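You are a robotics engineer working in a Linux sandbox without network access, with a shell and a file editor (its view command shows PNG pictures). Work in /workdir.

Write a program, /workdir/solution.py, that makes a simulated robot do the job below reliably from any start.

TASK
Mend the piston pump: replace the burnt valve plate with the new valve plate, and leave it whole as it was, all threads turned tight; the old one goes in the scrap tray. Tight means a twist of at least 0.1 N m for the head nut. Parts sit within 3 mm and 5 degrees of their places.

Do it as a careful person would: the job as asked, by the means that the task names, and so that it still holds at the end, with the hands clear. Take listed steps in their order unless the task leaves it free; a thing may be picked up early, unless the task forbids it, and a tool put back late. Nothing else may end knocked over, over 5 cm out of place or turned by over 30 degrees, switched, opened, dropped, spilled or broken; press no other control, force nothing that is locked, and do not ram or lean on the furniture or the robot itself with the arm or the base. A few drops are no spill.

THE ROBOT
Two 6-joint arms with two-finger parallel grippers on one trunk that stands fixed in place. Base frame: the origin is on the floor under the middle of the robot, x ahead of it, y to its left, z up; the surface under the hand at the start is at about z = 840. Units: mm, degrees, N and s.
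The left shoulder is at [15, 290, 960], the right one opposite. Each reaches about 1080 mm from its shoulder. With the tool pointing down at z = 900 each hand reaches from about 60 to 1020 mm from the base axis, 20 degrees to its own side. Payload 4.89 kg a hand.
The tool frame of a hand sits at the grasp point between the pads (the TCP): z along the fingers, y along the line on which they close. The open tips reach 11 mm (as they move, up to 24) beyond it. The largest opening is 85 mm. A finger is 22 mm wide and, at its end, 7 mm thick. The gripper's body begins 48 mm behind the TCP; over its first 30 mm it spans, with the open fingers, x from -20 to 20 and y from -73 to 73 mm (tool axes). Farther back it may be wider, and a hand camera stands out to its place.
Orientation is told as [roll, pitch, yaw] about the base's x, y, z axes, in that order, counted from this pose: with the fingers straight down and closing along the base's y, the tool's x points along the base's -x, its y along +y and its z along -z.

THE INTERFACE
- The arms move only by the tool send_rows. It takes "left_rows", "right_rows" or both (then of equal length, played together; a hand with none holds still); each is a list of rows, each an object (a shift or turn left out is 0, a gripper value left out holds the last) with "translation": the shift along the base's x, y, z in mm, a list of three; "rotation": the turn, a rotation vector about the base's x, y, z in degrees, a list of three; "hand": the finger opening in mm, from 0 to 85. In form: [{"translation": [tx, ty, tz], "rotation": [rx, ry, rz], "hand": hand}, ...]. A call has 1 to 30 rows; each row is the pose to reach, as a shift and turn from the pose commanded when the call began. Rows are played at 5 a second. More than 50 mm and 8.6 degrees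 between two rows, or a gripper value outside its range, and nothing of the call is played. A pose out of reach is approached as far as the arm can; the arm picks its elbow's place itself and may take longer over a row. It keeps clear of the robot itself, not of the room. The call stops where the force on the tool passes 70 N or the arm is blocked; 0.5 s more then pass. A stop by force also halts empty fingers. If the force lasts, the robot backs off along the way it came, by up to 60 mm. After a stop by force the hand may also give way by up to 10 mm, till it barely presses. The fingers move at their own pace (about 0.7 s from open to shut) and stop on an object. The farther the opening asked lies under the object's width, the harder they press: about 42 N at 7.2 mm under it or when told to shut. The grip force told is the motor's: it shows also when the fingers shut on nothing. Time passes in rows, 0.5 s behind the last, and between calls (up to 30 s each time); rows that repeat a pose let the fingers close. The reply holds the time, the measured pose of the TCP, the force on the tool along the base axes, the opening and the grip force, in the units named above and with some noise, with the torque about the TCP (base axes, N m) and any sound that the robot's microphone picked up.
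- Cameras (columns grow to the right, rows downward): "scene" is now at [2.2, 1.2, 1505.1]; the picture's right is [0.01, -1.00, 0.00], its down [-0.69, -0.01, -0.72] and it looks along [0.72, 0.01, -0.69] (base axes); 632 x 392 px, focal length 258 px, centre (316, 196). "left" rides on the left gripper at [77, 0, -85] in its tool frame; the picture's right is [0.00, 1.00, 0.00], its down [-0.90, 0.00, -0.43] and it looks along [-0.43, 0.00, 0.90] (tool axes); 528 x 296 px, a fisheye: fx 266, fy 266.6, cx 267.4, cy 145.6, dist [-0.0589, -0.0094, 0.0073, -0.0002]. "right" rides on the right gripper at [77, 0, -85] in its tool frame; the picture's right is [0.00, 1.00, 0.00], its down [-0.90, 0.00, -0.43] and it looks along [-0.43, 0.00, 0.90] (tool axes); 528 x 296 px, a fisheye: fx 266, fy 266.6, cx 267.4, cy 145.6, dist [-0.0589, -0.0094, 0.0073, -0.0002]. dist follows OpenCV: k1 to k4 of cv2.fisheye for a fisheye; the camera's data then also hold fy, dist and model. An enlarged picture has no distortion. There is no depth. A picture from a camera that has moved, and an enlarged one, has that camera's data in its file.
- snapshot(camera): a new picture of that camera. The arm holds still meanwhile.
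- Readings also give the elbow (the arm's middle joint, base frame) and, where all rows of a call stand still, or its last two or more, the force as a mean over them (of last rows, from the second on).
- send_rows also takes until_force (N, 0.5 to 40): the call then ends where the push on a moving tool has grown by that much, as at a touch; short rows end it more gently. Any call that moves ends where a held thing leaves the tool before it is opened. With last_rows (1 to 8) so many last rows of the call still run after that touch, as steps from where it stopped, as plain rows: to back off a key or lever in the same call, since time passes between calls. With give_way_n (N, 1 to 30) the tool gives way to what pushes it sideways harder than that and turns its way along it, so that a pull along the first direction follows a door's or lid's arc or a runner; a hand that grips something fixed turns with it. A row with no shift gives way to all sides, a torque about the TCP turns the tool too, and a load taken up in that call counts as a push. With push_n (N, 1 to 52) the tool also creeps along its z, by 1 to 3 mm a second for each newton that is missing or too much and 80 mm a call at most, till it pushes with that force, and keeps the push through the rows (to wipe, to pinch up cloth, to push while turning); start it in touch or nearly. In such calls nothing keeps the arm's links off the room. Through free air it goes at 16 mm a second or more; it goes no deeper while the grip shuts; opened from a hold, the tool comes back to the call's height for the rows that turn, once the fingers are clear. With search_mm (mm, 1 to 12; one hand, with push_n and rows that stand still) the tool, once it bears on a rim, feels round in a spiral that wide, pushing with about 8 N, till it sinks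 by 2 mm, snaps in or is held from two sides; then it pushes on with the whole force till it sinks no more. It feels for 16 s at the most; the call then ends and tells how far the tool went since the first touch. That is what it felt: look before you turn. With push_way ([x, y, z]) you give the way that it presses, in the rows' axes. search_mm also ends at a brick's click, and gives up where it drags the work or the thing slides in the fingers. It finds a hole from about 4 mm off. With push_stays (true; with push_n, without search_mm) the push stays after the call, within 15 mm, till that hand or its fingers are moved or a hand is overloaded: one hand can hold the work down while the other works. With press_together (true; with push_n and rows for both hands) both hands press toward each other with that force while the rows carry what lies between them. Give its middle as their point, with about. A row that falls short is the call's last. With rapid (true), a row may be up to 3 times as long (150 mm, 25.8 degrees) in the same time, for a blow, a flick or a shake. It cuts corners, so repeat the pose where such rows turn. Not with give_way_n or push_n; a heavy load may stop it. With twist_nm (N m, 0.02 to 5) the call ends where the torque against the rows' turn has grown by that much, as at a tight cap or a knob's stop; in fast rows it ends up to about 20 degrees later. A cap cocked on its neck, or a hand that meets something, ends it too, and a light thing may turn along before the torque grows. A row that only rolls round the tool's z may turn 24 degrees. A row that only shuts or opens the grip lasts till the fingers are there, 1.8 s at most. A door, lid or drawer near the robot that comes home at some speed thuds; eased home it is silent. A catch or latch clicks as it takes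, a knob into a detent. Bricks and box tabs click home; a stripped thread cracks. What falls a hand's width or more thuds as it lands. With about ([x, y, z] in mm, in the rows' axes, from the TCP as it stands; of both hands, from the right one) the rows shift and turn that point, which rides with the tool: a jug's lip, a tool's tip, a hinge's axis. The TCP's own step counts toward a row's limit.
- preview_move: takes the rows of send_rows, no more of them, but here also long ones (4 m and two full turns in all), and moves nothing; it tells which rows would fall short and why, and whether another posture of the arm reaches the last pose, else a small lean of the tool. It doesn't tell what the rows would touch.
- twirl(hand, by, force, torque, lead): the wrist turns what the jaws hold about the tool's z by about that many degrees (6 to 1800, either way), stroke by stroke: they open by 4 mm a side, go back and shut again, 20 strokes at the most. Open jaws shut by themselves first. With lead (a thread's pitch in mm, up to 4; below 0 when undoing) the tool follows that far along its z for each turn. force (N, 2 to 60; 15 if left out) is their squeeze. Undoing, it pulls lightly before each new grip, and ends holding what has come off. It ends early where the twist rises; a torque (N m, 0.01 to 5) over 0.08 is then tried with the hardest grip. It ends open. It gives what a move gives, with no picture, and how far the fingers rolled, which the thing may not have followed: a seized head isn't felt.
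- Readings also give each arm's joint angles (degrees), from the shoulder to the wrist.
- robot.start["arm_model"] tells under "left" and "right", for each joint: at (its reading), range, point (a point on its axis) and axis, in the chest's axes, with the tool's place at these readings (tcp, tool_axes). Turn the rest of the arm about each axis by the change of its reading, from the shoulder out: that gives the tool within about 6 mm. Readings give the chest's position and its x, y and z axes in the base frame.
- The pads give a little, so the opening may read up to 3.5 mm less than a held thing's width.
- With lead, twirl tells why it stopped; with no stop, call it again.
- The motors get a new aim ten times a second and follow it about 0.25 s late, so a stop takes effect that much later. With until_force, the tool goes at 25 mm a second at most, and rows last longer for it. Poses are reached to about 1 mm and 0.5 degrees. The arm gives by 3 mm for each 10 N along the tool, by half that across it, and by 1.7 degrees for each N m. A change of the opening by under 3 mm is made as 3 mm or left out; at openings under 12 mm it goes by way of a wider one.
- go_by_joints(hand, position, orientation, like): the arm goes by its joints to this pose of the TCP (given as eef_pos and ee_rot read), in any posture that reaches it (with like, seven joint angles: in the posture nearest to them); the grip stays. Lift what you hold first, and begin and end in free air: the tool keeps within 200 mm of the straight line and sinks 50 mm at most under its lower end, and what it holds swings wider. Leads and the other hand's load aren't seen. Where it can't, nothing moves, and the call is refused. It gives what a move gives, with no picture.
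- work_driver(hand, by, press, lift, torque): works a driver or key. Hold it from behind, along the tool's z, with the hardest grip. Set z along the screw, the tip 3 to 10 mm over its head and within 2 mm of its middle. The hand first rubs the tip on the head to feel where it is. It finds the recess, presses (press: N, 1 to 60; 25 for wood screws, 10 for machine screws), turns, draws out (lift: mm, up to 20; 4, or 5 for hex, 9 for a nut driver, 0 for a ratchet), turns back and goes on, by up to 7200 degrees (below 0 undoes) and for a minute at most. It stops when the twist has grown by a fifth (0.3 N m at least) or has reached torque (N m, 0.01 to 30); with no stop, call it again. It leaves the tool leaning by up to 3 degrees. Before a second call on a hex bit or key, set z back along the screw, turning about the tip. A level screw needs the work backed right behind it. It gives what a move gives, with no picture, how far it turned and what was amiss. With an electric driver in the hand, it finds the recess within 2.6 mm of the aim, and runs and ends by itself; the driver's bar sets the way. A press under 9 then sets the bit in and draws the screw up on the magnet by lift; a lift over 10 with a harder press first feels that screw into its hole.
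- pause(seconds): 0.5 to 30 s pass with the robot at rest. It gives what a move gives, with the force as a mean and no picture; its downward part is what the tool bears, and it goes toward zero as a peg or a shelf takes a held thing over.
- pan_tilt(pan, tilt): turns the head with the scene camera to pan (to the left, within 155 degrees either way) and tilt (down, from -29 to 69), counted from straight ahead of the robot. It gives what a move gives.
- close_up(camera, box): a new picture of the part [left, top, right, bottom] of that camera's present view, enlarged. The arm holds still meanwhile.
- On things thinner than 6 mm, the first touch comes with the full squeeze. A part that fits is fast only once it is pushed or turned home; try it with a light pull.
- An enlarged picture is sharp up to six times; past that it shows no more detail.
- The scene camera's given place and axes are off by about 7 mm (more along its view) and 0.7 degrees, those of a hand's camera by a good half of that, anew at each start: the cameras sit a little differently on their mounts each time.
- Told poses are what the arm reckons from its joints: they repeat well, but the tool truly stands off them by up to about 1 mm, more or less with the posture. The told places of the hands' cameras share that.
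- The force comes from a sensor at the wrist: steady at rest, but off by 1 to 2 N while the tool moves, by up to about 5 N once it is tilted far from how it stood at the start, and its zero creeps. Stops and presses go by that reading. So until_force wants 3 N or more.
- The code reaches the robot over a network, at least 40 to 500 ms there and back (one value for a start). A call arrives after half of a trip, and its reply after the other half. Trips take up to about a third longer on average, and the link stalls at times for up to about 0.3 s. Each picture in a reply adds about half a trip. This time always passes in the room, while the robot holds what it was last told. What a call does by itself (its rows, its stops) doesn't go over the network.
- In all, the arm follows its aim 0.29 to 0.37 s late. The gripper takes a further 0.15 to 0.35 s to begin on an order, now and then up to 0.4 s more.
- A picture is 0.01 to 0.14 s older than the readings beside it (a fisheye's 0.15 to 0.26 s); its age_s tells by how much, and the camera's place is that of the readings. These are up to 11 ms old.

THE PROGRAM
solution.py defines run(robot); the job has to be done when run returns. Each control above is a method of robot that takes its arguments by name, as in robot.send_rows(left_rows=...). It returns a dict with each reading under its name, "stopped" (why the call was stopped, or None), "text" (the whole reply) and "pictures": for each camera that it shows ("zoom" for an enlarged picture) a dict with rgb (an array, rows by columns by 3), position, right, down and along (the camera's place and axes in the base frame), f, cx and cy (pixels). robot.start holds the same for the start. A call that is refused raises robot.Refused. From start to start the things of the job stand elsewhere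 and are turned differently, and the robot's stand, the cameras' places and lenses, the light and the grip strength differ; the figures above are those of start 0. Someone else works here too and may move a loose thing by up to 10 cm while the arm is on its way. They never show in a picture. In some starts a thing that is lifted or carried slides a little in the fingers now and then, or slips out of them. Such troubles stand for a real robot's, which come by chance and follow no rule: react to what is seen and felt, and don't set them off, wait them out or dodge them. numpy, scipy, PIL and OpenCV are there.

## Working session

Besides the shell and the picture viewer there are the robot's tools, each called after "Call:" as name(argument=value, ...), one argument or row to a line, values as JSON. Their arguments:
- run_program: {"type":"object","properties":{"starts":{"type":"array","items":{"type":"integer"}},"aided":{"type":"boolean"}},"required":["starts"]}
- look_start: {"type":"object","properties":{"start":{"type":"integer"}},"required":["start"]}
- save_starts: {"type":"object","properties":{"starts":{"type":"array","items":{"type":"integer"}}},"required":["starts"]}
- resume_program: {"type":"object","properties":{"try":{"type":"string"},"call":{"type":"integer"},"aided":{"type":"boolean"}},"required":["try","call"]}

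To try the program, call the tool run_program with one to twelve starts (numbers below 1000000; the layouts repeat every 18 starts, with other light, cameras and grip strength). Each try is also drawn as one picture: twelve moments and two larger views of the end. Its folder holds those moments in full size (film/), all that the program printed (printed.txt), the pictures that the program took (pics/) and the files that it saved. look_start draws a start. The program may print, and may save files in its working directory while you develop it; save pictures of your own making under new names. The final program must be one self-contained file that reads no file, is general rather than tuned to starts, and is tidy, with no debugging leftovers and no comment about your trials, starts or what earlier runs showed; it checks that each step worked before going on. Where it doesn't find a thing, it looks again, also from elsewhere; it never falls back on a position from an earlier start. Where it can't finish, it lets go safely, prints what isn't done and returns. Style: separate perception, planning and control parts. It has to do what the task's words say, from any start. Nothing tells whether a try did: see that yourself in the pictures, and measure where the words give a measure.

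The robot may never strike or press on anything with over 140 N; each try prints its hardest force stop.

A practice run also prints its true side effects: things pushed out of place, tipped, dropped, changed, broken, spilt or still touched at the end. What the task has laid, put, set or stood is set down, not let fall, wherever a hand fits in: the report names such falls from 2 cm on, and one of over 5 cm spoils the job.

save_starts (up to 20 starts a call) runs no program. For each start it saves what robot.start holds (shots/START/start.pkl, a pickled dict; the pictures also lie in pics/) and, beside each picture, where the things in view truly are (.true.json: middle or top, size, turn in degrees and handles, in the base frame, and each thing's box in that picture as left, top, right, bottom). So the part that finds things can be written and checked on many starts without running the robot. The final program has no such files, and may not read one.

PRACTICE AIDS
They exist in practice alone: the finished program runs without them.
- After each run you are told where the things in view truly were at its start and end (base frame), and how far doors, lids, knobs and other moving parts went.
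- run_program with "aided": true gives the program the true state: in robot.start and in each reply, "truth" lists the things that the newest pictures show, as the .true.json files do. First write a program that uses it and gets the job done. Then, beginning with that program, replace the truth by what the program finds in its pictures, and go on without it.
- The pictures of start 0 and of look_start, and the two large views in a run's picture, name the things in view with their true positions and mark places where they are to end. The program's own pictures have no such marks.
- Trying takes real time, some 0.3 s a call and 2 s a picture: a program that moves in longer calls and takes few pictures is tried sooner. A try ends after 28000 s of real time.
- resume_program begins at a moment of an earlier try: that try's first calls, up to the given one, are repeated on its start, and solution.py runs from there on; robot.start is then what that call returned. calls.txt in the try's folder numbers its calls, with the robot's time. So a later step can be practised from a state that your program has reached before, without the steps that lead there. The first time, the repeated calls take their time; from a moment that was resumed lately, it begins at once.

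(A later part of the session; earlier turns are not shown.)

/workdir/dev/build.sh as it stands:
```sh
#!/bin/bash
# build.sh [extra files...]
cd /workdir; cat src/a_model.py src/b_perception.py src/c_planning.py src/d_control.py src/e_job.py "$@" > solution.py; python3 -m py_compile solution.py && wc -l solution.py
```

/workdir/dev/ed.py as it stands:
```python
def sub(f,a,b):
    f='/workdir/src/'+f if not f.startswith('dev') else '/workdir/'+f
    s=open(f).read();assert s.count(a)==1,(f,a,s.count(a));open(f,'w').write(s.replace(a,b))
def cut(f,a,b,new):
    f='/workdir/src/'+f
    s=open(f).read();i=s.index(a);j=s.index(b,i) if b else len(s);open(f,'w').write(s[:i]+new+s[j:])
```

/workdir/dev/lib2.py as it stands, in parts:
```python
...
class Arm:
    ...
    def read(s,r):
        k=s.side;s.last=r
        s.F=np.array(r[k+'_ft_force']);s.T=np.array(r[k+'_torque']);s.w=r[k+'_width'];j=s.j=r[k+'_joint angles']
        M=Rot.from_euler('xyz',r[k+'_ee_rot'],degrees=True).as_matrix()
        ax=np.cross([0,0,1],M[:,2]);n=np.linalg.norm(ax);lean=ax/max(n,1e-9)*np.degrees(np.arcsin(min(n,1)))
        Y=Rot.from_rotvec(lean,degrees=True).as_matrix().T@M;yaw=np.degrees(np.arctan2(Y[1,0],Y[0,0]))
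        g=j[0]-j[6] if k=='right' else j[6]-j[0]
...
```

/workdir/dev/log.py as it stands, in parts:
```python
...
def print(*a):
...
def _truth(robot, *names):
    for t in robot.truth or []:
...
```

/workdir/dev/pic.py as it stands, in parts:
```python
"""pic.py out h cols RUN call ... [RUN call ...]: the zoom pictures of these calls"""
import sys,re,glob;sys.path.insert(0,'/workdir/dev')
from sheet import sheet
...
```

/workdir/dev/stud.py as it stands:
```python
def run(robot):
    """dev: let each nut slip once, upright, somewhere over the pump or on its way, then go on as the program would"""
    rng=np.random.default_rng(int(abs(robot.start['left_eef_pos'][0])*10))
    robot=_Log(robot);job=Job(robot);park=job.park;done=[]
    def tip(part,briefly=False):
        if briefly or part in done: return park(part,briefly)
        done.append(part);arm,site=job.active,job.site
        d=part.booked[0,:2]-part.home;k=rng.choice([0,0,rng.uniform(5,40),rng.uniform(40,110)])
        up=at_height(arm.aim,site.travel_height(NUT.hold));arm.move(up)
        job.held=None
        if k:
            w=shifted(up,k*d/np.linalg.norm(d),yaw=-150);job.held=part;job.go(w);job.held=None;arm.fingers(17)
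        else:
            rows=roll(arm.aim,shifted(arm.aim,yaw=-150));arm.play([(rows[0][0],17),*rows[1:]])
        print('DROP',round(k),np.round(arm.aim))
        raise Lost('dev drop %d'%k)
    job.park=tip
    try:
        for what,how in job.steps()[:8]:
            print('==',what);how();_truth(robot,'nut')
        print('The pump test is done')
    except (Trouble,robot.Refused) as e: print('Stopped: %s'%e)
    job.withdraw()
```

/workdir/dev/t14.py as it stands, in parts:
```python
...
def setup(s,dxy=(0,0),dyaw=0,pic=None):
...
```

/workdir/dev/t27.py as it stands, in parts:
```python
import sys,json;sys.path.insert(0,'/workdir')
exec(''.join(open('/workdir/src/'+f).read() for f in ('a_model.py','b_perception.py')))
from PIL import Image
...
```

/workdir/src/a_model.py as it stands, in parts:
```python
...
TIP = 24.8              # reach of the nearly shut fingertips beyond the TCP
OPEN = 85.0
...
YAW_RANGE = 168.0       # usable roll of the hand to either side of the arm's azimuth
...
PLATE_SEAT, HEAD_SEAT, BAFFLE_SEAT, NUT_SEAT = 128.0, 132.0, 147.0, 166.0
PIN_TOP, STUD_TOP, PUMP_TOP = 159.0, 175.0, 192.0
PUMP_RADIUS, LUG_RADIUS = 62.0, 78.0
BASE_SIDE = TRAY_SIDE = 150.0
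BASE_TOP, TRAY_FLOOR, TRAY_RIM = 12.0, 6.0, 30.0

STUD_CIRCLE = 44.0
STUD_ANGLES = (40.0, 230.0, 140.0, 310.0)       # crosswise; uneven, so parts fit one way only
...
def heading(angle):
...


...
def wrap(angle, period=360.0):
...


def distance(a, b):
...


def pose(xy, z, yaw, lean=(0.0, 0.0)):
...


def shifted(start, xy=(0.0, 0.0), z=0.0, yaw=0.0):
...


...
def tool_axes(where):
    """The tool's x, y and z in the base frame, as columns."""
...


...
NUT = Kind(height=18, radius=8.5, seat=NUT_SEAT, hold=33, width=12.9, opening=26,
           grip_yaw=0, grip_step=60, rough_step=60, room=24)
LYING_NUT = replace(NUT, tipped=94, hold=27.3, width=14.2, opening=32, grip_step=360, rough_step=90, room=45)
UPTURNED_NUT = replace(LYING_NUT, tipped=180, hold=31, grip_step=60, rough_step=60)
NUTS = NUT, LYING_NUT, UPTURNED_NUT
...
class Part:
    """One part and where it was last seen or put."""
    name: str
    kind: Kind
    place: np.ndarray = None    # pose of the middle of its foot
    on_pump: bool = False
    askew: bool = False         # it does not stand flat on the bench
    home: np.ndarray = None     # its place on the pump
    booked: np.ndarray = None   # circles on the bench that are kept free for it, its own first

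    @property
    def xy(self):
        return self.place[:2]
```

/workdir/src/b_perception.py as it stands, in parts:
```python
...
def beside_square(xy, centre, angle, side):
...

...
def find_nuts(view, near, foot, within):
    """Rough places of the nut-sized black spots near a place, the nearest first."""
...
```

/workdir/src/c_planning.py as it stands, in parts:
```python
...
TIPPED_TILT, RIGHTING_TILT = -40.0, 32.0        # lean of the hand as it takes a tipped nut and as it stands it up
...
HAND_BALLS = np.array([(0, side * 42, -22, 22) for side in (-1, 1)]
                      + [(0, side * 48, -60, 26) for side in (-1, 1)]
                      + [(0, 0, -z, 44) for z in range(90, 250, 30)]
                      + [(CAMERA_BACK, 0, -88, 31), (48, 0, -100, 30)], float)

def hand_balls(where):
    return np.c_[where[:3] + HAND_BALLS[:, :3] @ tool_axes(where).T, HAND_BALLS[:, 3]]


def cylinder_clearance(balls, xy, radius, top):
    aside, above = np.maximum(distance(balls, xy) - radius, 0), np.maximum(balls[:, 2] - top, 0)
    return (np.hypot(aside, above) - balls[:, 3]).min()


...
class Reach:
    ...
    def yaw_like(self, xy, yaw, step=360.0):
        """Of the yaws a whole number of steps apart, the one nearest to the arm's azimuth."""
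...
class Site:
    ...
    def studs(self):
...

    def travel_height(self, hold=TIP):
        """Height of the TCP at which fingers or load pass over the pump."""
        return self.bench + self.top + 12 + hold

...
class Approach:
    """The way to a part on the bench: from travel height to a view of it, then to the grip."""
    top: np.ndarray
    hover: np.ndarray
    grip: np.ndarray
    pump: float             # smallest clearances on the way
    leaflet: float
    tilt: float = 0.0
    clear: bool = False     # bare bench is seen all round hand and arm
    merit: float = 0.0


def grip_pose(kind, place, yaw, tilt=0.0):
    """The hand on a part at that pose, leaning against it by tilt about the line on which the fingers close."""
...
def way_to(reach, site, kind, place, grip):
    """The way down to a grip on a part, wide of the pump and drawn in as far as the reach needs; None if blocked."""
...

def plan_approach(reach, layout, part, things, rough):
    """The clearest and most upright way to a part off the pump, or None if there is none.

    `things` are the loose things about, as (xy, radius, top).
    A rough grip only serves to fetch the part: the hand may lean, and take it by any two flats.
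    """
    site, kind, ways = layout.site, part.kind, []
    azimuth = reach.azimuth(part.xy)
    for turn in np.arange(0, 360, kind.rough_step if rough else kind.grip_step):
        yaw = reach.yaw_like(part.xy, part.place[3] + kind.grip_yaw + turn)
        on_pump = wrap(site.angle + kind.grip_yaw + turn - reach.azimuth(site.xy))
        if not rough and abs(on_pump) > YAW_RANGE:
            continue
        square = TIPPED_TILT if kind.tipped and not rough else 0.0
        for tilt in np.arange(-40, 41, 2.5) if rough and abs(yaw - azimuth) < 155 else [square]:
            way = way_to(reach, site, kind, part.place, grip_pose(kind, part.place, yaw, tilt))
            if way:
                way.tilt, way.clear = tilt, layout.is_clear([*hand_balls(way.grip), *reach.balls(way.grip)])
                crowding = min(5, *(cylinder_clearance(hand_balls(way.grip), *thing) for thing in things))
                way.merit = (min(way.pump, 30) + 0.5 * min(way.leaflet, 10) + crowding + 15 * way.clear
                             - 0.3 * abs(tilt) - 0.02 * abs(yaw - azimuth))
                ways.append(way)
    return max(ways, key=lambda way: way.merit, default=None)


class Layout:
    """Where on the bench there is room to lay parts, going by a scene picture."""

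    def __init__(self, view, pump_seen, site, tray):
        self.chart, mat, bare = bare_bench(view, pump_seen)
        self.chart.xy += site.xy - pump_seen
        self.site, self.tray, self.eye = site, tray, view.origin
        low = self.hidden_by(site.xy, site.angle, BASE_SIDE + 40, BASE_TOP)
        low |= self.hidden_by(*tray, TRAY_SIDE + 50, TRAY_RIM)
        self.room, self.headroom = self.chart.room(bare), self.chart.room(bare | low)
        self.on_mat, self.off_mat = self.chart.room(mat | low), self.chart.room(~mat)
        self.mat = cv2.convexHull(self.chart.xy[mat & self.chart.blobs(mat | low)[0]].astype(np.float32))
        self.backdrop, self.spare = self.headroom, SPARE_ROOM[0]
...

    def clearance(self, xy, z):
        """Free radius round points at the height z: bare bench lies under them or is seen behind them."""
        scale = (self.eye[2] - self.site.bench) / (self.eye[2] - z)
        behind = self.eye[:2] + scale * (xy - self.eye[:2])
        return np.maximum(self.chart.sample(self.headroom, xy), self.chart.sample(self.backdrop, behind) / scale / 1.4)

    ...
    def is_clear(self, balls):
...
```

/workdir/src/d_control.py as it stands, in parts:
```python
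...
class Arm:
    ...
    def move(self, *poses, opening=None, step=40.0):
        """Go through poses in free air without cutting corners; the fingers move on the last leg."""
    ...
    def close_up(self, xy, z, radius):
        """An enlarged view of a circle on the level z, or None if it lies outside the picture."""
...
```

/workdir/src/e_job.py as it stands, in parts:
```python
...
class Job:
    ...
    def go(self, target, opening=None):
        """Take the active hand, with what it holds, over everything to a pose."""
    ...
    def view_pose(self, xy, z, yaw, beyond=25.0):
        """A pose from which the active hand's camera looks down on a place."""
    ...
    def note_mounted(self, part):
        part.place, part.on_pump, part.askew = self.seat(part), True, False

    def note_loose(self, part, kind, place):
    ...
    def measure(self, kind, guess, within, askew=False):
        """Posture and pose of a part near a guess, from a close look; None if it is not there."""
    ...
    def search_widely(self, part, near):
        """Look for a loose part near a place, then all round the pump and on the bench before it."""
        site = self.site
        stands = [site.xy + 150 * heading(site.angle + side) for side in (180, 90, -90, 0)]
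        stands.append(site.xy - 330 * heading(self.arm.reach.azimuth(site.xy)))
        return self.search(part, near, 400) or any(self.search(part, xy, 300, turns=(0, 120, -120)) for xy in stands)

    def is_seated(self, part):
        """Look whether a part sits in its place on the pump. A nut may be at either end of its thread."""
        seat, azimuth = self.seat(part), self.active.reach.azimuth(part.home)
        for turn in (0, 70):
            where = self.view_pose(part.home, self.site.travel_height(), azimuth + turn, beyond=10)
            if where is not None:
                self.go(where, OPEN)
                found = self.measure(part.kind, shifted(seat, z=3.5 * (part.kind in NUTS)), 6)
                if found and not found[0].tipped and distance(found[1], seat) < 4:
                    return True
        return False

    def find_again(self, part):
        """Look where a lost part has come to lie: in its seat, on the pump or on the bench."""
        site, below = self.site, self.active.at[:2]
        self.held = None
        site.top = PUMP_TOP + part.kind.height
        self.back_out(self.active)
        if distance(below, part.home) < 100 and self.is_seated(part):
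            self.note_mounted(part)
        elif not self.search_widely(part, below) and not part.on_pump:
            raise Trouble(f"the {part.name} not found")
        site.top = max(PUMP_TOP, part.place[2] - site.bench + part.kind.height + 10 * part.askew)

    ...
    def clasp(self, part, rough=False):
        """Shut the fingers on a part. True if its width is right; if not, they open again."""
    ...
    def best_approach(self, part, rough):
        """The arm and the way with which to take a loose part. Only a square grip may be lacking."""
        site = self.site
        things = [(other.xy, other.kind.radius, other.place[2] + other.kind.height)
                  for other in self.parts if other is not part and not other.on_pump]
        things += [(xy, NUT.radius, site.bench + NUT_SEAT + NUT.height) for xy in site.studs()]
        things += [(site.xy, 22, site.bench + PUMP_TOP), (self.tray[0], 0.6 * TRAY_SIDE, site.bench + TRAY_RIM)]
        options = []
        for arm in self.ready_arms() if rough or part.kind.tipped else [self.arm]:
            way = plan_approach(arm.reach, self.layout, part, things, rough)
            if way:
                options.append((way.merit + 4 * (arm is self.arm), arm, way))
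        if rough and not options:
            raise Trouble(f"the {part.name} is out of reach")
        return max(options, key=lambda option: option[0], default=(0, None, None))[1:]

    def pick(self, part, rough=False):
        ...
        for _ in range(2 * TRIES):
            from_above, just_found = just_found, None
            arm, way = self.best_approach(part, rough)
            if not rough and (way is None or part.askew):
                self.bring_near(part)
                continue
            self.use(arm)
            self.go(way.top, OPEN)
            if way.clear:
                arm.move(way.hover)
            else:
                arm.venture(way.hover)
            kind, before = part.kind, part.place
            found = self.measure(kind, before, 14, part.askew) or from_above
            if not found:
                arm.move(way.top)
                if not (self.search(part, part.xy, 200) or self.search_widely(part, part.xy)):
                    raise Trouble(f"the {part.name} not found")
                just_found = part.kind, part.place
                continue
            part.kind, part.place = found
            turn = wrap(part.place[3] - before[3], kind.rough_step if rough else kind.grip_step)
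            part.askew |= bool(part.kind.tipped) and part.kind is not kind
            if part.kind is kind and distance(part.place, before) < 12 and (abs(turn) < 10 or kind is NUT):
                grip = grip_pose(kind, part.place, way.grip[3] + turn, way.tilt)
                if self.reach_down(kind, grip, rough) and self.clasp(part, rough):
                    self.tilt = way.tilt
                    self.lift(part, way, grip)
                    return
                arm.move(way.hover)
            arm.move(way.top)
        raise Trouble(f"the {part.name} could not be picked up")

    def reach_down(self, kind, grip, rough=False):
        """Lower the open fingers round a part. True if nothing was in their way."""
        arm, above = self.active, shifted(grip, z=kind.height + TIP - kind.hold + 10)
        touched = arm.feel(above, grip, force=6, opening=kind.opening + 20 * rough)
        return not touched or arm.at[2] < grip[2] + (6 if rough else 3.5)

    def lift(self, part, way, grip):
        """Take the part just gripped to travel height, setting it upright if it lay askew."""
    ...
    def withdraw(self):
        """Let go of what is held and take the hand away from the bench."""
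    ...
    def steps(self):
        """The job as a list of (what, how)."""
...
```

```bash
cd /workdir && python3 dev/t14.py > /tmp/t14_a.txt; python3 - <<'E'
import sys;sys.path.insert(0,'/workdir/dev')
from ed import *
sub('a_model.py','''BASE_TOP, TRAY_FLOOR, TRAY_RIM = 12.0, 6.0, 30.0
''','''BASE_TOP, TRAY_FLOOR, TRAY_RIM = 12.0, 6.0, 30.0
BOLT_CIRCLE, BOLT_TOP = 88.0, 18.0      # a bolt stands in each corner of the base
''')
sub('a_model.py','grip_yaw=0, grip_step=60, rough_step=60, room=24)','grip_yaw=0, grip_step=60, rough_step=15, room=24)')
sub('a_model.py','grip_step=360, rough_step=90, room=45)','grip_step=360, room=45)')
sub('a_model.py','hold=31, grip_step=60, rough_step=60)','hold=31, grip_step=60)')
sub('a_model.py','''    home: np.ndarray = None ''','''    misses: tuple = ()          # yaws at which the hand has failed to take it from there
    home: np.ndarray = None ''')
sub('c_planning.py','''def hand_balls(where):
    return np.c_[where[:3] + HAND_BALLS[:, :3] @ tool_axes(where).T, HAND_BALLS[:, 3]]


def cylinder_clearance(balls, xy, radius, top):
    aside, above = np.maximum(distance(balls, xy) - radius, 0), np.maximum(balls[:, 2] - top, 0)
    return (np.hypot(aside, above) - balls[:, 3]).min()
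''','''def hand_balls(where, balls=HAND_BALLS):
    return np.c_[where[:3] + balls[:, :3] @ tool_axes(where).T, balls[:, 3]]


def finger_balls(where, opening):
    """The corners of the finger pads as small balls."""
    corners = product((-10, 10), np.outer((-1, 1), opening / 2 + np.array([1, 6])).flat, (0, TIP - 1), [1])
    return hand_balls(where, np.array(list(corners)))


def block_clearance(balls, aside, top):
    """Clearance from something with upright sides, given how far each ball's middle is beside it."""
    gaps = np.array([aside, balls[:, 2] - top])
    return (np.linalg.norm(np.maximum(gaps, 0), axis=0) + np.minimum(gaps.max(0), 0) - balls[:, 3]).min()


def cylinder_clearance(balls, xy, radius, top):
    return block_clearance(balls, distance(balls, xy) - radius, top)
''')
sub('c_planning.py','''    clear: bool = False ''','''    aside: float = 0.0      # the fingers stand so far ahead of the part's middle
    clear: bool = False ''')
cut('c_planning.py','def plan_approach','class Layout','''def plan_approach(reach, layout, part, things, rough):
    """The clearest and most upright way to a part off the pump, or None if there is none.

    `things` are the round things about, as (xy, radius, top). A rough grip only serves to
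    fetch the part: the hand may lean, and turn and stand aside to keep its fingers off a wall.
    """
    def room_for_hand(grip, aside):
        grip = shifted(grip, aside * heading(grip[3]))
        balls = np.vstack([hand_balls(grip), finger_balls(grip, kind.opening)])
        gap = min(5, layout.wall_clearance(balls), *(cylinder_clearance(balls, *thing) for thing in things))
        return gap + 3 * min(gap, 0) - 0.6 * abs(aside), aside

    site, kind, ways = layout.site, part.kind, []
    azimuth = reach.azimuth(part.xy)
    asides = (0, -6, 6) if rough and kind in NUTS else [0]
    for turn in np.arange(0, 360, kind.rough_step if rough else kind.grip_step):
        yaw = reach.yaw_like(part.xy, part.place[3] + kind.grip_yaw + turn)
        on_pump = wrap(site.angle + kind.grip_yaw + turn - reach.azimuth(site.xy))
        if not rough and abs(on_pump) > YAW_RANGE:
            continue
        skew = abs(wrap(turn, min(kind.grip_step, 90))) if kind in NUTS else 0
        doubt = 0.02 * abs(yaw - azimuth) + 0.2 * skew + 10 * sum(abs(yaw - miss) < 20 for miss in part.misses)
        tilts = np.arange(-40, 41, 5 if kind in NUTS else 2.5)
        if not rough or abs(yaw - azimuth) >= 155:
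            tilts = [TIPPED_TILT if kind.tipped and not rough else 0.0]
        for tilt in tilts:
            way = way_to(reach, site, kind, part.place, grip_pose(kind, part.place, yaw, tilt))
            if way:
                room, way.aside = max(room_for_hand(way.grip, aside) for aside in asides)
                way.tilt, way.clear = tilt, layout.is_clear([*hand_balls(way.grip), *reach.balls(way.grip)])
                way.merit = (min(way.pump, 30) + 0.5 * min(way.leaflet, 10) + room + 15 * way.clear
                             - 0.3 * abs(tilt) - doubt)
                ways.append(way)
    return max(ways, key=lambda way: way.merit, default=None)


''')
sub('c_planning.py','''    def clearance(self, xy, z):''','''    def wall_clearance(self, balls):
        """Clearance from the pump's base and from the tray's wall."""
        site, xy = self.site, balls[:, :2]
        base = beside_square(xy, site.xy, site.angle, BASE_SIDE)
        wall = np.abs(beside_square(xy, *self.tray, TRAY_SIDE - 6)) - 5
        return min(block_clearance(balls, base, site.bench + BASE_TOP),
                   block_clearance(balls, wall, site.bench + TRAY_RIM))

    def clearance(self, xy, z):''')
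sub('e_job.py','''        things += [(site.xy, 22, site.bench + PUMP_TOP), (self.tray[0], 0.6 * TRAY_SIDE, site.bench + TRAY_RIM)]
''','')
sub('e_job.py','''        things += [(xy, NUT.radius, site.bench + NUT_SEAT + NUT.height) for xy in site.studs()]
''','''        things += self.site.posts()
''')
sub('e_job.py','''        site = self.site
        things = [''','''        things = [''')
sub('c_planning.py','''    def travel_height(self''','''    def posts(self):
        """What stands up from the pump, as (xy, radius, top): the nuts, the head's block and the base's bolts."""
        nuts = [(xy, NUT.radius, NUT_SEAT + NUT.height) for xy in self.studs()]
        bolts = [(self.xy + BOLT_CIRCLE * heading(self.angle + a), 8, BOLT_TOP) for a in range(45, 360, 90)]
        return [(xy, radius, self.bench + top) for xy, radius, top in (*nuts, (self.xy, 22, PUMP_TOP), *bolts)]

    def travel_height(self''')
sub('e_job.py','''            part.kind, part.place = found
            turn = wrap(part.place[3] - before[3], kind.rough_step if rough else kind.grip_step)
            part.askew |= bool(part.kind.tipped) and part.kind is not kind
            if part.kind is kind and distance(part.place, before) < 12 and (abs(turn) < 10 or kind is NUT):
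                grip = grip_pose(kind, part.place, way.grip[3] + turn, way.tilt)
                if self.reach_down(kind, grip, rough) and self.clasp(part, rough):
                    self.tilt = way.tilt
                    self.lift(part, way, grip)
                    return
                arm.move(way.hover)
            arm.move(way.top)
''','''            part.kind, part.place = found
            part.askew |= bool(part.kind.tipped) and part.kind is not kind
            if rough:       # seen aslant, a nut's postures look alike; the lowest grip fits them all
                part.kind = kind = min(kind, part.kind, key=lambda posture: posture.hold)
            turn = wrap(part.place[3] - before[3], kind.rough_step if rough else kind.grip_step)
            as_planned = part.kind is kind and distance(part.place, before) < 12 and (abs(turn) < 10 or kind is NUT)
            if as_planned and self.grasp(part, way, way.grip[3] + turn, rough):
                return
            arm.move(way.top)
''')
sub('e_job.py','''    def reach_down(self''','''    def grasp(self, part, way, yaw, rough):
        """From the view of a loose part, grip and lift it. If that fails, come back and return False."""
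        grip = shifted(grip_pose(part.kind, part.place, yaw, way.tilt), way.aside * heading(yaw))
        if self.reach_down(part.kind, grip, rough) and self.clasp(part, rough):
            self.tilt, part.misses = way.tilt, ()
            self.lift(part, way, grip)
            return True
        part.misses += (yaw,)
        self.active.move(way.hover)
        return False

    def reach_down(self''')
sub('e_job.py','opening=kind.opening + 20 * rough)','opening=kind.opening + 20 * (rough and kind not in NUTS))')
cut('e_job.py','    def is_seated','    def find_again','''    def shows_seated(self, part):
        """Whether a close look shows a part in its place on the pump. A nut may be at either end of its thread."""
        seat = self.seat(part)
        if part.kind in NUTS:
            view = self.active.close_up(part.home, seat[2] + NUT.height / 2, 24)
            return bool(view and find_nuts(view, part.home, seat[2] + 3.5, 5))
        found = self.measure(part.kind, seat, 6)
        return bool(found) and distance(found[1], seat) < 4

    def is_seated(self, part):
        """Look from several sides whether a part sits in its place on the pump."""
        for yaw in self.active.reach.azimuth(part.home) + np.array([0, 70, -70]):
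            where = self.view_pose(part.home, self.site.travel_height(), yaw, beyond=10)
            if where is not None:
                self.go(where, OPEN)
                if self.shows_seated(part):
                    return True
        return False

''')
sub('e_job.py','''        part.place, part.on_pump, part.askew = self.seat(part), True, False
''','''        part.kind = NUT if part.kind in NUTS else part.kind
        part.place, part.on_pump, part.askew = self.seat(part), True, False
''')
E
python3 dev/t14.py > /tmp/t14_b.txt; diff <(sed 's/ [0-9]*$//' /tmp/t14_a.txt) <(sed 's/ [0-9]*$//' /tmp/t14_b.txt) | cut -c1-120
cat > dev/t29.py <<'E'
exec(open('dev/t14.py').read().split("if __name__")[0])
for s,kind,p in ((552,LYING_NUT,(641,-124,842,66)),(366,LYING_NUT,(639,-111,842,51)),(559,LYING_NUT,(675,-86,842,44)),(553,NUT,(778,168,852,65)),(367,LYING_NUT,(627,-21,842,60)),(553,LYING_NUT,(799,172,852,114)),(559,LYING_NUT,(293,-430,840,50)),(365,NUT,(751,-82,1006,0))):
    j=setup(s%18);n=j.nuts[0];n.kind,n.on_pump,n.askew,n.place=kind,False,True,pose(p,p[2],p[3])
    for k in range(3):
        t=time.time()
        try: arm,w=j.best_approach(n,True)
        except Trouble as e: print(s,e);break
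        g=shifted(w.grip,w.aside*heading(w.grip[3]))
        print(s,p,arm.side,'yaw',round(w.grip[3]),'tilt',w.tilt,'aside',w.aside,'pump',round(w.pump),'leaf',round(w.leaflet),w.clear,'walls %.1f %.1f'%(j.layout.wall_clearance(finger_balls(g,kind.opening)),j.layout.wall_clearance(hand_balls(g))),'merit',round(w.merit),'%.1fs'%(time.time()-t))
        n.misses+=(w.grip[3],)
E
python3 dev/t29.py
```

```text
552 (641, -124, 842, 66) right yaw 36 tilt 30 aside 0 pump 22 leaf 22 True walls 1.9 -2.4 merit 17 0.8s
552 (641, -124, 842, 66) right yaw 6 tilt 25 aside 0 pump 25 leaf 17 False walls 0.4 -1.3 merit 11 0.8s
552 (641, -124, 842, 66) right yaw 36 tilt 30 aside 0 pump 22 leaf 22 True walls 1.9 -2.4 merit 7 0.8s
366 (639, -111, 842, 51) left yaw 21 tilt 25 aside 6 pump 22 leaf 53 True walls -1.5 -1.3 merit 18 0.8s
366 (639, -111, 842, 51) right yaw -9 tilt 25 aside 0 pump 21 leaf 14 False walls 0.4 -0.1 merit 11 0.8s
366 (639, -111, 842, 51) right yaw 51 tilt 30 aside 0 pump 4 leaf 14 True walls -1.3 -2.5 merit 4 0.8s
559 (675, -86, 842, 44) left yaw 44 tilt 20 aside -6 pump 29 leaf -22 False walls -1.1 22.3 merit -6 0.9s
559 (675, -86, 842, 44) left yaw 74 tilt 20 aside -6 pump 30 leaf -46 False walls 1.0 23.0 merit -10 0.9s
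559 (675, -86, 842, 44) left yaw -136 tilt -40 aside 0 pump 20 leaf -20 False walls -0.1 20.8 merit -10 0.9s
553 (778, 168, 852, 65) left yaw 65 tilt 40 aside 0 pump 15 leaf 35 True walls 7.3 10.7 merit 24 0.7s
553 (778, 168, 852, 65) left yaw 65 tilt 40 aside 0 pump 15 leaf 35 True walls 7.3 10.7 merit 14 0.7s
553 (778, 168, 852, 65) left yaw 65 tilt 40 aside 0 pump 15 leaf 35 True walls 7.3 10.7 merit 4 0.7s
367 (627, -21, 842, 60) right yaw -45 tilt 5 aside 0 pump 30 leaf 115 True walls -1.6 4.3 merit 38 1.2s
367 (627, -21, 842, 60) right yaw 0 tilt 10 aside 6 pump 28 leaf 94 True walls -1.2 0.9 merit 31 1.2s
367 (627, -21, 842, 60) right yaw -45 tilt 5 aside 0 pump 30 leaf 115 True walls -1.6 4.3 merit 28 1.2s
553 (799, 172, 852, 114) left yaw 84 tilt 35 aside 0 pump 6 leaf -1 True walls 1.7 16.3 merit 4 0.6s
553 (799, 172, 852, 114) left yaw 84 tilt 35 aside 0 pump 6 leaf -1 True walls 1.7 16.3 merit -6 0.6s
553 (799, 172, 852, 114) left yaw 84 tilt 35 aside 0 pump 6 leaf -1 True walls 1.7 16.3 merit -16 0.6s
559 (293, -430, 840, 50) left yaw -130 tilt 0 aside 0 pump 314 leaf 99 True walls 357.3 293.4 merit 54 1.1s
559 (293, -430, 840, 50) left yaw 50 tilt 0 aside 0 pump 314 leaf 99 True walls 357.3 328.2 merit 53 1.1s
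559 (293, -430, 840, 50) left yaw -220 tilt 0 aside 0 pump 314 leaf 99 True walls 343.6 308.7 merit 52 1.1s
365 (751, -82, 1006, 0) right yaw 60 tilt 0 aside 6 pump 30 leaf 183 True walls 162.2 187.0 merit 47 1.0s
365 (751, -82, 1006, 0) right yaw -120 tilt 0 aside -6 pump 30 leaf 183 True walls 162.2 187.0 merit 45 1.0s
365 (751, -82, 1006, 0) right yaw 30 tilt 0 aside 0 pump 30 leaf 182 True walls 162.2 187.0 merit 42 1.0s
```

```bash
cd /workdir && python3 - <<'E'
import sys;sys.path.insert(0,'/workdir/dev')
from ed import *
sub('e_job.py','            if way.clear:\n','            if way.clear and way.pump > LUG_RADIUS - PUMP_RADIUS:\n')
sub('dev/stud.py','rng.choice([0,0,rng.uniform(5,40),rng.uniform(40,110)])','rng.choice([0,rng.uniform(3,15),rng.uniform(15,40),rng.uniform(15,40),rng.uniform(40,110)])')
sub('dev/stud.py','''    try:
        for what,how in job.steps()[:8]:
            print('==',what);how();_truth(robot,'nut')
        print('The pump test is done')
    except (Trouble,robot.Refused) as e: print('Stopped: %s'%e)
''','''    for what,how in job.steps()[:8]:
        try: print('==',what);how();_truth(robot,'nut')
        except (Trouble,robot.Refused) as e: print('Stopped: %s'%e);_truth(robot,'nut');job.withdraw()
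''')
E
dev/build.sh dev/log.py dev/stud.py
```

```text
1763 solution.py
```

Call:
run_program(
  starts=[366,552,553,554,559,560],
  aided=true,
)

```text
start 366: the program ran to its end; ended at 861 s after 284 calls; force stops 0; side effects: none; picture: runs/062_start366/film.png
truly, at the start (base frame, mm): valve plate middle [911.0, -34.0, 857.0], turned -131.0 degrees; pad head middle [725.0, -100.0, 1000.0], turned 180.0 degrees; head nut middle [697.0, -134.0, 1015.0], turned -180.0 degrees; head nut middle [753.0, -134.0, 1015.0], turned -180.0 degrees; head nut middle [759.0, -72.0, 1015.0], turned -180.0 degrees; head nut middle [691.0, -72.0, 1015.0], turned -180.0 degrees; burnt valve plate middle [725.0, -100.0, 983.0], turned -180.0 degrees; scrap top [542.0, -25.0, 846.0], turned 180.0 degrees; vice jaw middle [260.0, -90.0, 910.0], slid to 0.0 (shut 0.0, open 80.0); vice screw bar middle [185.0, -90.0, 886.0], turned to 0.0 degrees (shut 0.0, open 200.0)
truly, at the end (base frame, mm): valve plate middle [911.0, -34.0, 857.0], turned -131.0 degrees; pad head middle [725.0, -100.0, 1000.0], turned -180.0 degrees; head nut middle [485.0, -405.0, 849.0], turned -44.0 degrees; head nut middle [375.0, -340.0, 849.0], turned -44.0 degrees; head nut middle [360.0, -405.0, 849.0], turned 76.0 degrees; head nut middle [365.0, -275.0, 849.0], turned -119.0 degrees; burnt valve plate middle [725.0, -100.0, 983.0], turned 180.0 degrees; scrap top [542.0, -25.0, 846.0], turned 180.0 degrees
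truly, parts that move: vice jaw slides from 0 (shut) to 80 (open) mm: 0 at the start, 0 to 0 on the way, 0 at the end; vice screw bar turns from 0 (shut) to 200 (open) degrees: 0 at the start, 0 to 0 on the way, 0 at the end; spare ring pliers grip turns from 0 (shut) to 9 (open) degrees: -0 at the start, -0 to -0 on the way, -0 at the end
Looking for the head nut: dev drop 11.
Looking for the head nut: dev drop 24.
Looking for the head nut: dev drop 0.
Looking for the head nut: dev drop 3.

start 552: the program ran to its end; ended at 661 s after 224 calls; force stops 0; side effects: none; picture: runs/062_start552/film.png
truly, at the start (base frame, mm): valve plate middle [985.0, -28.0, 857.0], turned -62.0 degrees; pad head middle [725.0, -100.0, 1000.0], turned 180.0 degrees; head nut middle [697.0, -134.0, 1015.0], turned 180.0 degrees; head nut middle [753.0, -134.0, 1015.0], turned 180.0 degrees; head nut middle [759.0, -72.0, 1015.0], turned 180.0 degrees; head nut middle [691.0, -72.0, 1015.0], turned 180.0 degrees; burnt valve plate middle [725.0, -100.0, 983.0], turned 180.0 degrees; scrap top [542.0, -25.0, 846.0], turned 180.0 degrees; vice jaw middle [260.0, -90.0, 910.0], slid to 0.0 (shut 0.0, open 80.0)
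truly, at the end (base frame, mm): valve plate middle [985.0, -28.0, 857.0], turned -62.0 degrees; pad head middle [725.0, -100.0, 1000.0], turned 180.0 degrees; head nut middle [505.0, -370.0, 849.0], turned 15.0 degrees; head nut middle [380.0, -346.0, 849.0], turned -106.0 degrees; head nut middle [641.0, -230.0, 849.0], turned -105.0 degrees; head nut middle [371.0, -280.0, 849.0], turned -126.0 degrees; burnt valve plate middle [725.0, -100.0, 983.0], turned 180.0 degrees; scrap top [542.0, -25.0, 846.0], turned 180.0 degrees
truly, parts that move: vice jaw slides from 0 (shut) to 80 (open) mm: 0 at the start, 0 to 0 on the way, 0 at the end; spare ring pliers grip turns from 0 (shut) to 9 (open) degrees: -0 at the start, -0 to -0 on the way, -0 at the end; vice screw bar turns from 0 (shut) to 200 (open) degrees: 0 at the start, 0 to 0 on the way, 0 at the end
Looking for the head nut: dev drop 22.
Looking for the head nut: dev drop 9.
Looking for the head nut: dev drop 0.
Looking for the head nut: dev drop 0.

start 553: the program ran to its end; ended at 854 s after 399 calls; force stops 0; side effects: none; picture: runs/062_start553/film.png
truly, at the start (base frame, mm): valve plate middle [989.0, 527.0, 857.0], turned -106.0 degrees; pad head middle [795.0, 230.0, 1000.0], turned -135.0 degrees; head nut middle [799.0, 186.0, 1015.0], turned -135.0 degrees; head nut middle [839.0, 226.0, 1015.0], turned -135.0 degrees; head nut middle [799.0, 274.0, 1015.0], turned -135.0 degrees; head nut middle [752.0, 226.0, 1015.0], turned -135.0 degrees; burnt valve plate middle [795.0, 230.0, 983.0], turned -135.0 degrees; scrap top [613.0, 154.0, 846.0], turned -135.0 degrees; vice jaw middle [459.0, -92.0, 910.0], slid to 0.0 (shut 0.0, open 80.0); vice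 screw bar middle [407.0, -145.0, 886.0], turned to 0.0 degrees (shut 0.0, open 200.0)
truly, at the end (base frame, mm): valve plate middle [989.0, 527.0, 857.0], turned -106.0 degrees; pad head middle [795.0, 230.0, 1000.0], turned -135.0 degrees; head nut middle [804.0, 41.0, 849.0], turned 176.0 degrees; head nut middle [859.0, 175.0, 849.0], turned 40.0 degrees; head nut middle [800.0, -25.0, 849.0], turned 116.0 degrees; head nut middle [841.0, 75.0, 849.0], turned 175.0 degrees; burnt valve plate middle [795.0, 230.0, 983.0], turned -135.0 degrees; scrap top [613.0, 154.0, 846.0], turned -135.0 degrees
truly, parts that move: vice jaw slides from 0 (shut) to 80 (open) mm: 0 at the start, 0 to 0 on the way, 0 at the end; vice screw bar turns from 0 (shut) to 200 (open) degrees: 0 at the start, 0 to 0 on the way, 0 at the end; spare ring pliers grip turns from 0 (shut) to 9 (open) degrees: -0 at the start, -0 to -0 on the way, -0 at the end
Looking for the head nut: dev drop 62.
Stopped: the head nut not found
Looking for the head nut: dev drop 20.
Looking for the head nut: dev drop 0.
Looking for the head nut: dev drop 3.

start 554: the program ran to its end; ended at 764 s after 283 calls; force stops 0; side effects: none; picture: runs/062_start554/film.png
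truly, at the start (base frame, mm): valve plate middle [888.0, 60.0, 857.0], turned -161.0 degrees; pad head middle [725.0, 0.0, 1000.0], turned 180.0 degrees; head nut middle [697.0, -34.0, 1015.0], turned 180.0 degrees; head nut middle [753.0, -34.0, 1015.0], turned 180.0 degrees; head nut middle [759.0, 28.0, 1015.0], turned 180.0 degrees; head nut middle [691.0, 28.0, 1015.0], turned 180.0 degrees; burnt valve plate middle [725.0, 0.0, 983.0], turned 180.0 degrees; scrap top [542.0, 75.0, 846.0], turned 180.0 degrees; vice jaw middle [260.0, 10.0, 910.0], slid to 0.0 (shut 0.0, open 80.0); vice screw bar middle [185.0, 10.0, 886.0], turned to 0.0 degrees (shut 0.0, open 200.0)
truly, at the end (base frame, mm): valve plate middle [888.0, 60.0, 857.0], turned -161.0 degrees; pad head middle [725.0, 0.0, 1000.0], turned 180.0 degrees; head nut middle [475.0, -300.0, 849.0], turned 38.0 degrees; head nut middle [426.0, -260.0, 849.0], turned -83.0 degrees; head nut middle [416.0, -326.0, 849.0], turned -82.0 degrees; head nut middle [365.0, -286.0, 849.0], turned -107.0 degrees; burnt valve plate middle [725.0, 0.0, 983.0], turned 180.0 degrees; scrap top [542.0, 75.0, 846.0], turned 180.0 degrees; left carton flap middle [613.0, -775.0, 1081.0], turned to 100.0 degrees (shut 0.0, open 190.0)
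truly, parts that move: vice jaw slides from 0 (shut) to 80 (open) mm: 0 at the start, 0 to 0 on the way, 0 at the end; vice screw bar turns from 0 (shut) to 200 (open) degrees: 0 at the start, 0 to 0 on the way, 0 at the end; left carton flap turns from 0 (shut) to 190 (open) degrees: 100 at the start, 100 to 100 on the way, 100 at the end; spare ring pliers grip turns from 0 (shut) to 9 (open) degrees: -0 at the start, -0 to -0 on the way, -0 at the end
Looking for the head nut: dev drop 22.
Looking for the head nut: dev drop 9.
Looking for the head nut: dev drop 0.
Looking for the head nut: dev drop 0.

start 559: the program ran to its end; ended at 1368 s after 736 calls; force stops 0; side effects: none; picture: runs/062_start559/film.png
truly, at the start (base frame, mm): valve plate middle [892.0, 67.0, 857.0], turned 78.0 degrees; pad head middle [725.0, 0.0, 1000.0], turned 180.0 degrees; head nut middle [697.0, -34.0, 1015.0], turned 180.0 degrees; head nut middle [753.0, -34.0, 1015.0], turned 180.0 degrees; head nut middle [759.0, 28.0, 1015.0], turned 180.0 degrees; head nut middle [691.0, 28.0, 1015.0], turned 180.0 degrees; burnt valve plate middle [725.0, 0.0, 983.0], turned 180.0 degrees; scrap top [542.0, 75.0, 846.0], turned 180.0 degrees; vice jaw middle [260.0, 10.0, 910.0], slid to 0.0 (shut 0.0, open 80.0)
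truly, at the end (base frame, mm): valve plate middle [892.0, 67.0, 857.0], turned 78.0 degrees; pad head middle [725.0, 0.0, 1000.0], turned 180.0 degrees; head nut middle [445.0, -341.0, 849.0], turned 98.0 degrees; head nut middle [758.0, -38.0, 859.0], turned -89.0 degrees; head nut middle [456.0, -276.0, 849.0], turned 37.0 degrees; head nut middle [395.0, -300.0, 849.0], turned -142.0 degrees; burnt valve plate middle [725.0, 0.0, 983.0], turned 180.0 degrees; scrap top [542.0, 75.0, 846.0], turned 180.0 degrees; left carton flap middle [613.0, -786.0, 1081.0], turned to 100.0 degrees (shut 0.0, open 190.0)
truly, parts that move: vice jaw slides from 0 (shut) to 80 (open) mm: 0 at the start, 0 to 0 on the way, 0 at the end; left carton flap turns from 0 (shut) to 190 (open) degrees: 100 at the start, 100 to 100 on the way, 100 at the end; spare ring pliers grip turns from 0 (shut) to 9 (open) degrees: -0 at the start, -0 to -0 on the way, -0 at the end; vice screw bar turns from 0 (shut) to 200 (open) degrees: 0 at the start, 0 to 0 on the way, 0 at the end
Looking for the head nut: dev drop 7.
Stopped: the head nut not found
Looking for the head nut: dev drop 12.
Looking for the head nut: dev drop 16.
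Looking for the head nut: it is not between the fingers.
Trying again: the fingers have lost the nut.
Looking for the head nut: it is not between the fingers.
Looking for the head nut: dev drop 29.

start 560: the program ran to its end; ended at 773 s after 284 calls; force stops 0; side effects: none; picture: runs/062_start560/film.png
truly, at the start (base frame, mm): valve plate middle [896.0, -18.0, 857.0], turned 178.0 degrees; pad head middle [725.0, 0.0, 1000.0], turned 180.0 degrees; head nut middle [697.0, -34.0, 1015.0], turned 180.0 degrees; head nut middle [753.0, -34.0, 1015.0], turned 180.0 degrees; head nut middle [759.0, 28.0, 1015.0], turned 180.0 degrees; head nut middle [691.0, 28.0, 1015.0], turned 180.0 degrees; burnt valve plate middle [725.0, 0.0, 983.0], turned 180.0 degrees; scrap top [542.0, 75.0, 846.0], turned 180.0 degrees; vice jaw middle [260.0, 10.0, 910.0], slid to 0.0 (shut 0.0, open 80.0); scrap tray middle [542.0, 75.0, 856.0], turned 180.0 degrees
truly, at the end (base frame, mm): valve plate middle [896.0, -18.0, 857.0], turned 178.0 degrees; pad head middle [725.0, 0.0, 1000.0], turned 180.0 degrees; head nut middle [606.0, -150.0, 849.0], turned 38.0 degrees; head nut middle [445.0, -275.0, 849.0], turned -83.0 degrees; head nut middle [429.0, -340.0, 849.0], turned -143.0 degrees; head nut middle [385.0, -296.0, 849.0], turned -22.0 degrees; burnt valve plate middle [725.0, 0.0, 983.0], turned 180.0 degrees; scrap top [542.0, 75.0, 846.0], turned 180.0 degrees; left carton flap middle [613.0, -775.0, 1081.0], turned to 100.0 degrees (shut 0.0, open 190.0)
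truly, parts that move: vice jaw slides from 0 (shut) to 80 (open) mm: 0 at the start, 0 to 0 on the way, 0 at the end; left carton flap turns from 0 (shut) to 190 (open) degrees: 100 at the start, 100 to 100 on the way, 100 at the end; spare ring pliers grip turns from 0 (shut) to 9 (open) degrees: -0 at the start, -0 to -0 on the way, -0 at the end; vice screw bar turns from 0 (shut) to 200 (open) degrees: 0 at the start, 0 to 0 on the way, 0 at the end
Looking for the head nut: dev drop 16.
Looking for the head nut: dev drop 35.
Looking for the head nut: dev drop 85.
Looking for the head nut: dev drop 95.
```

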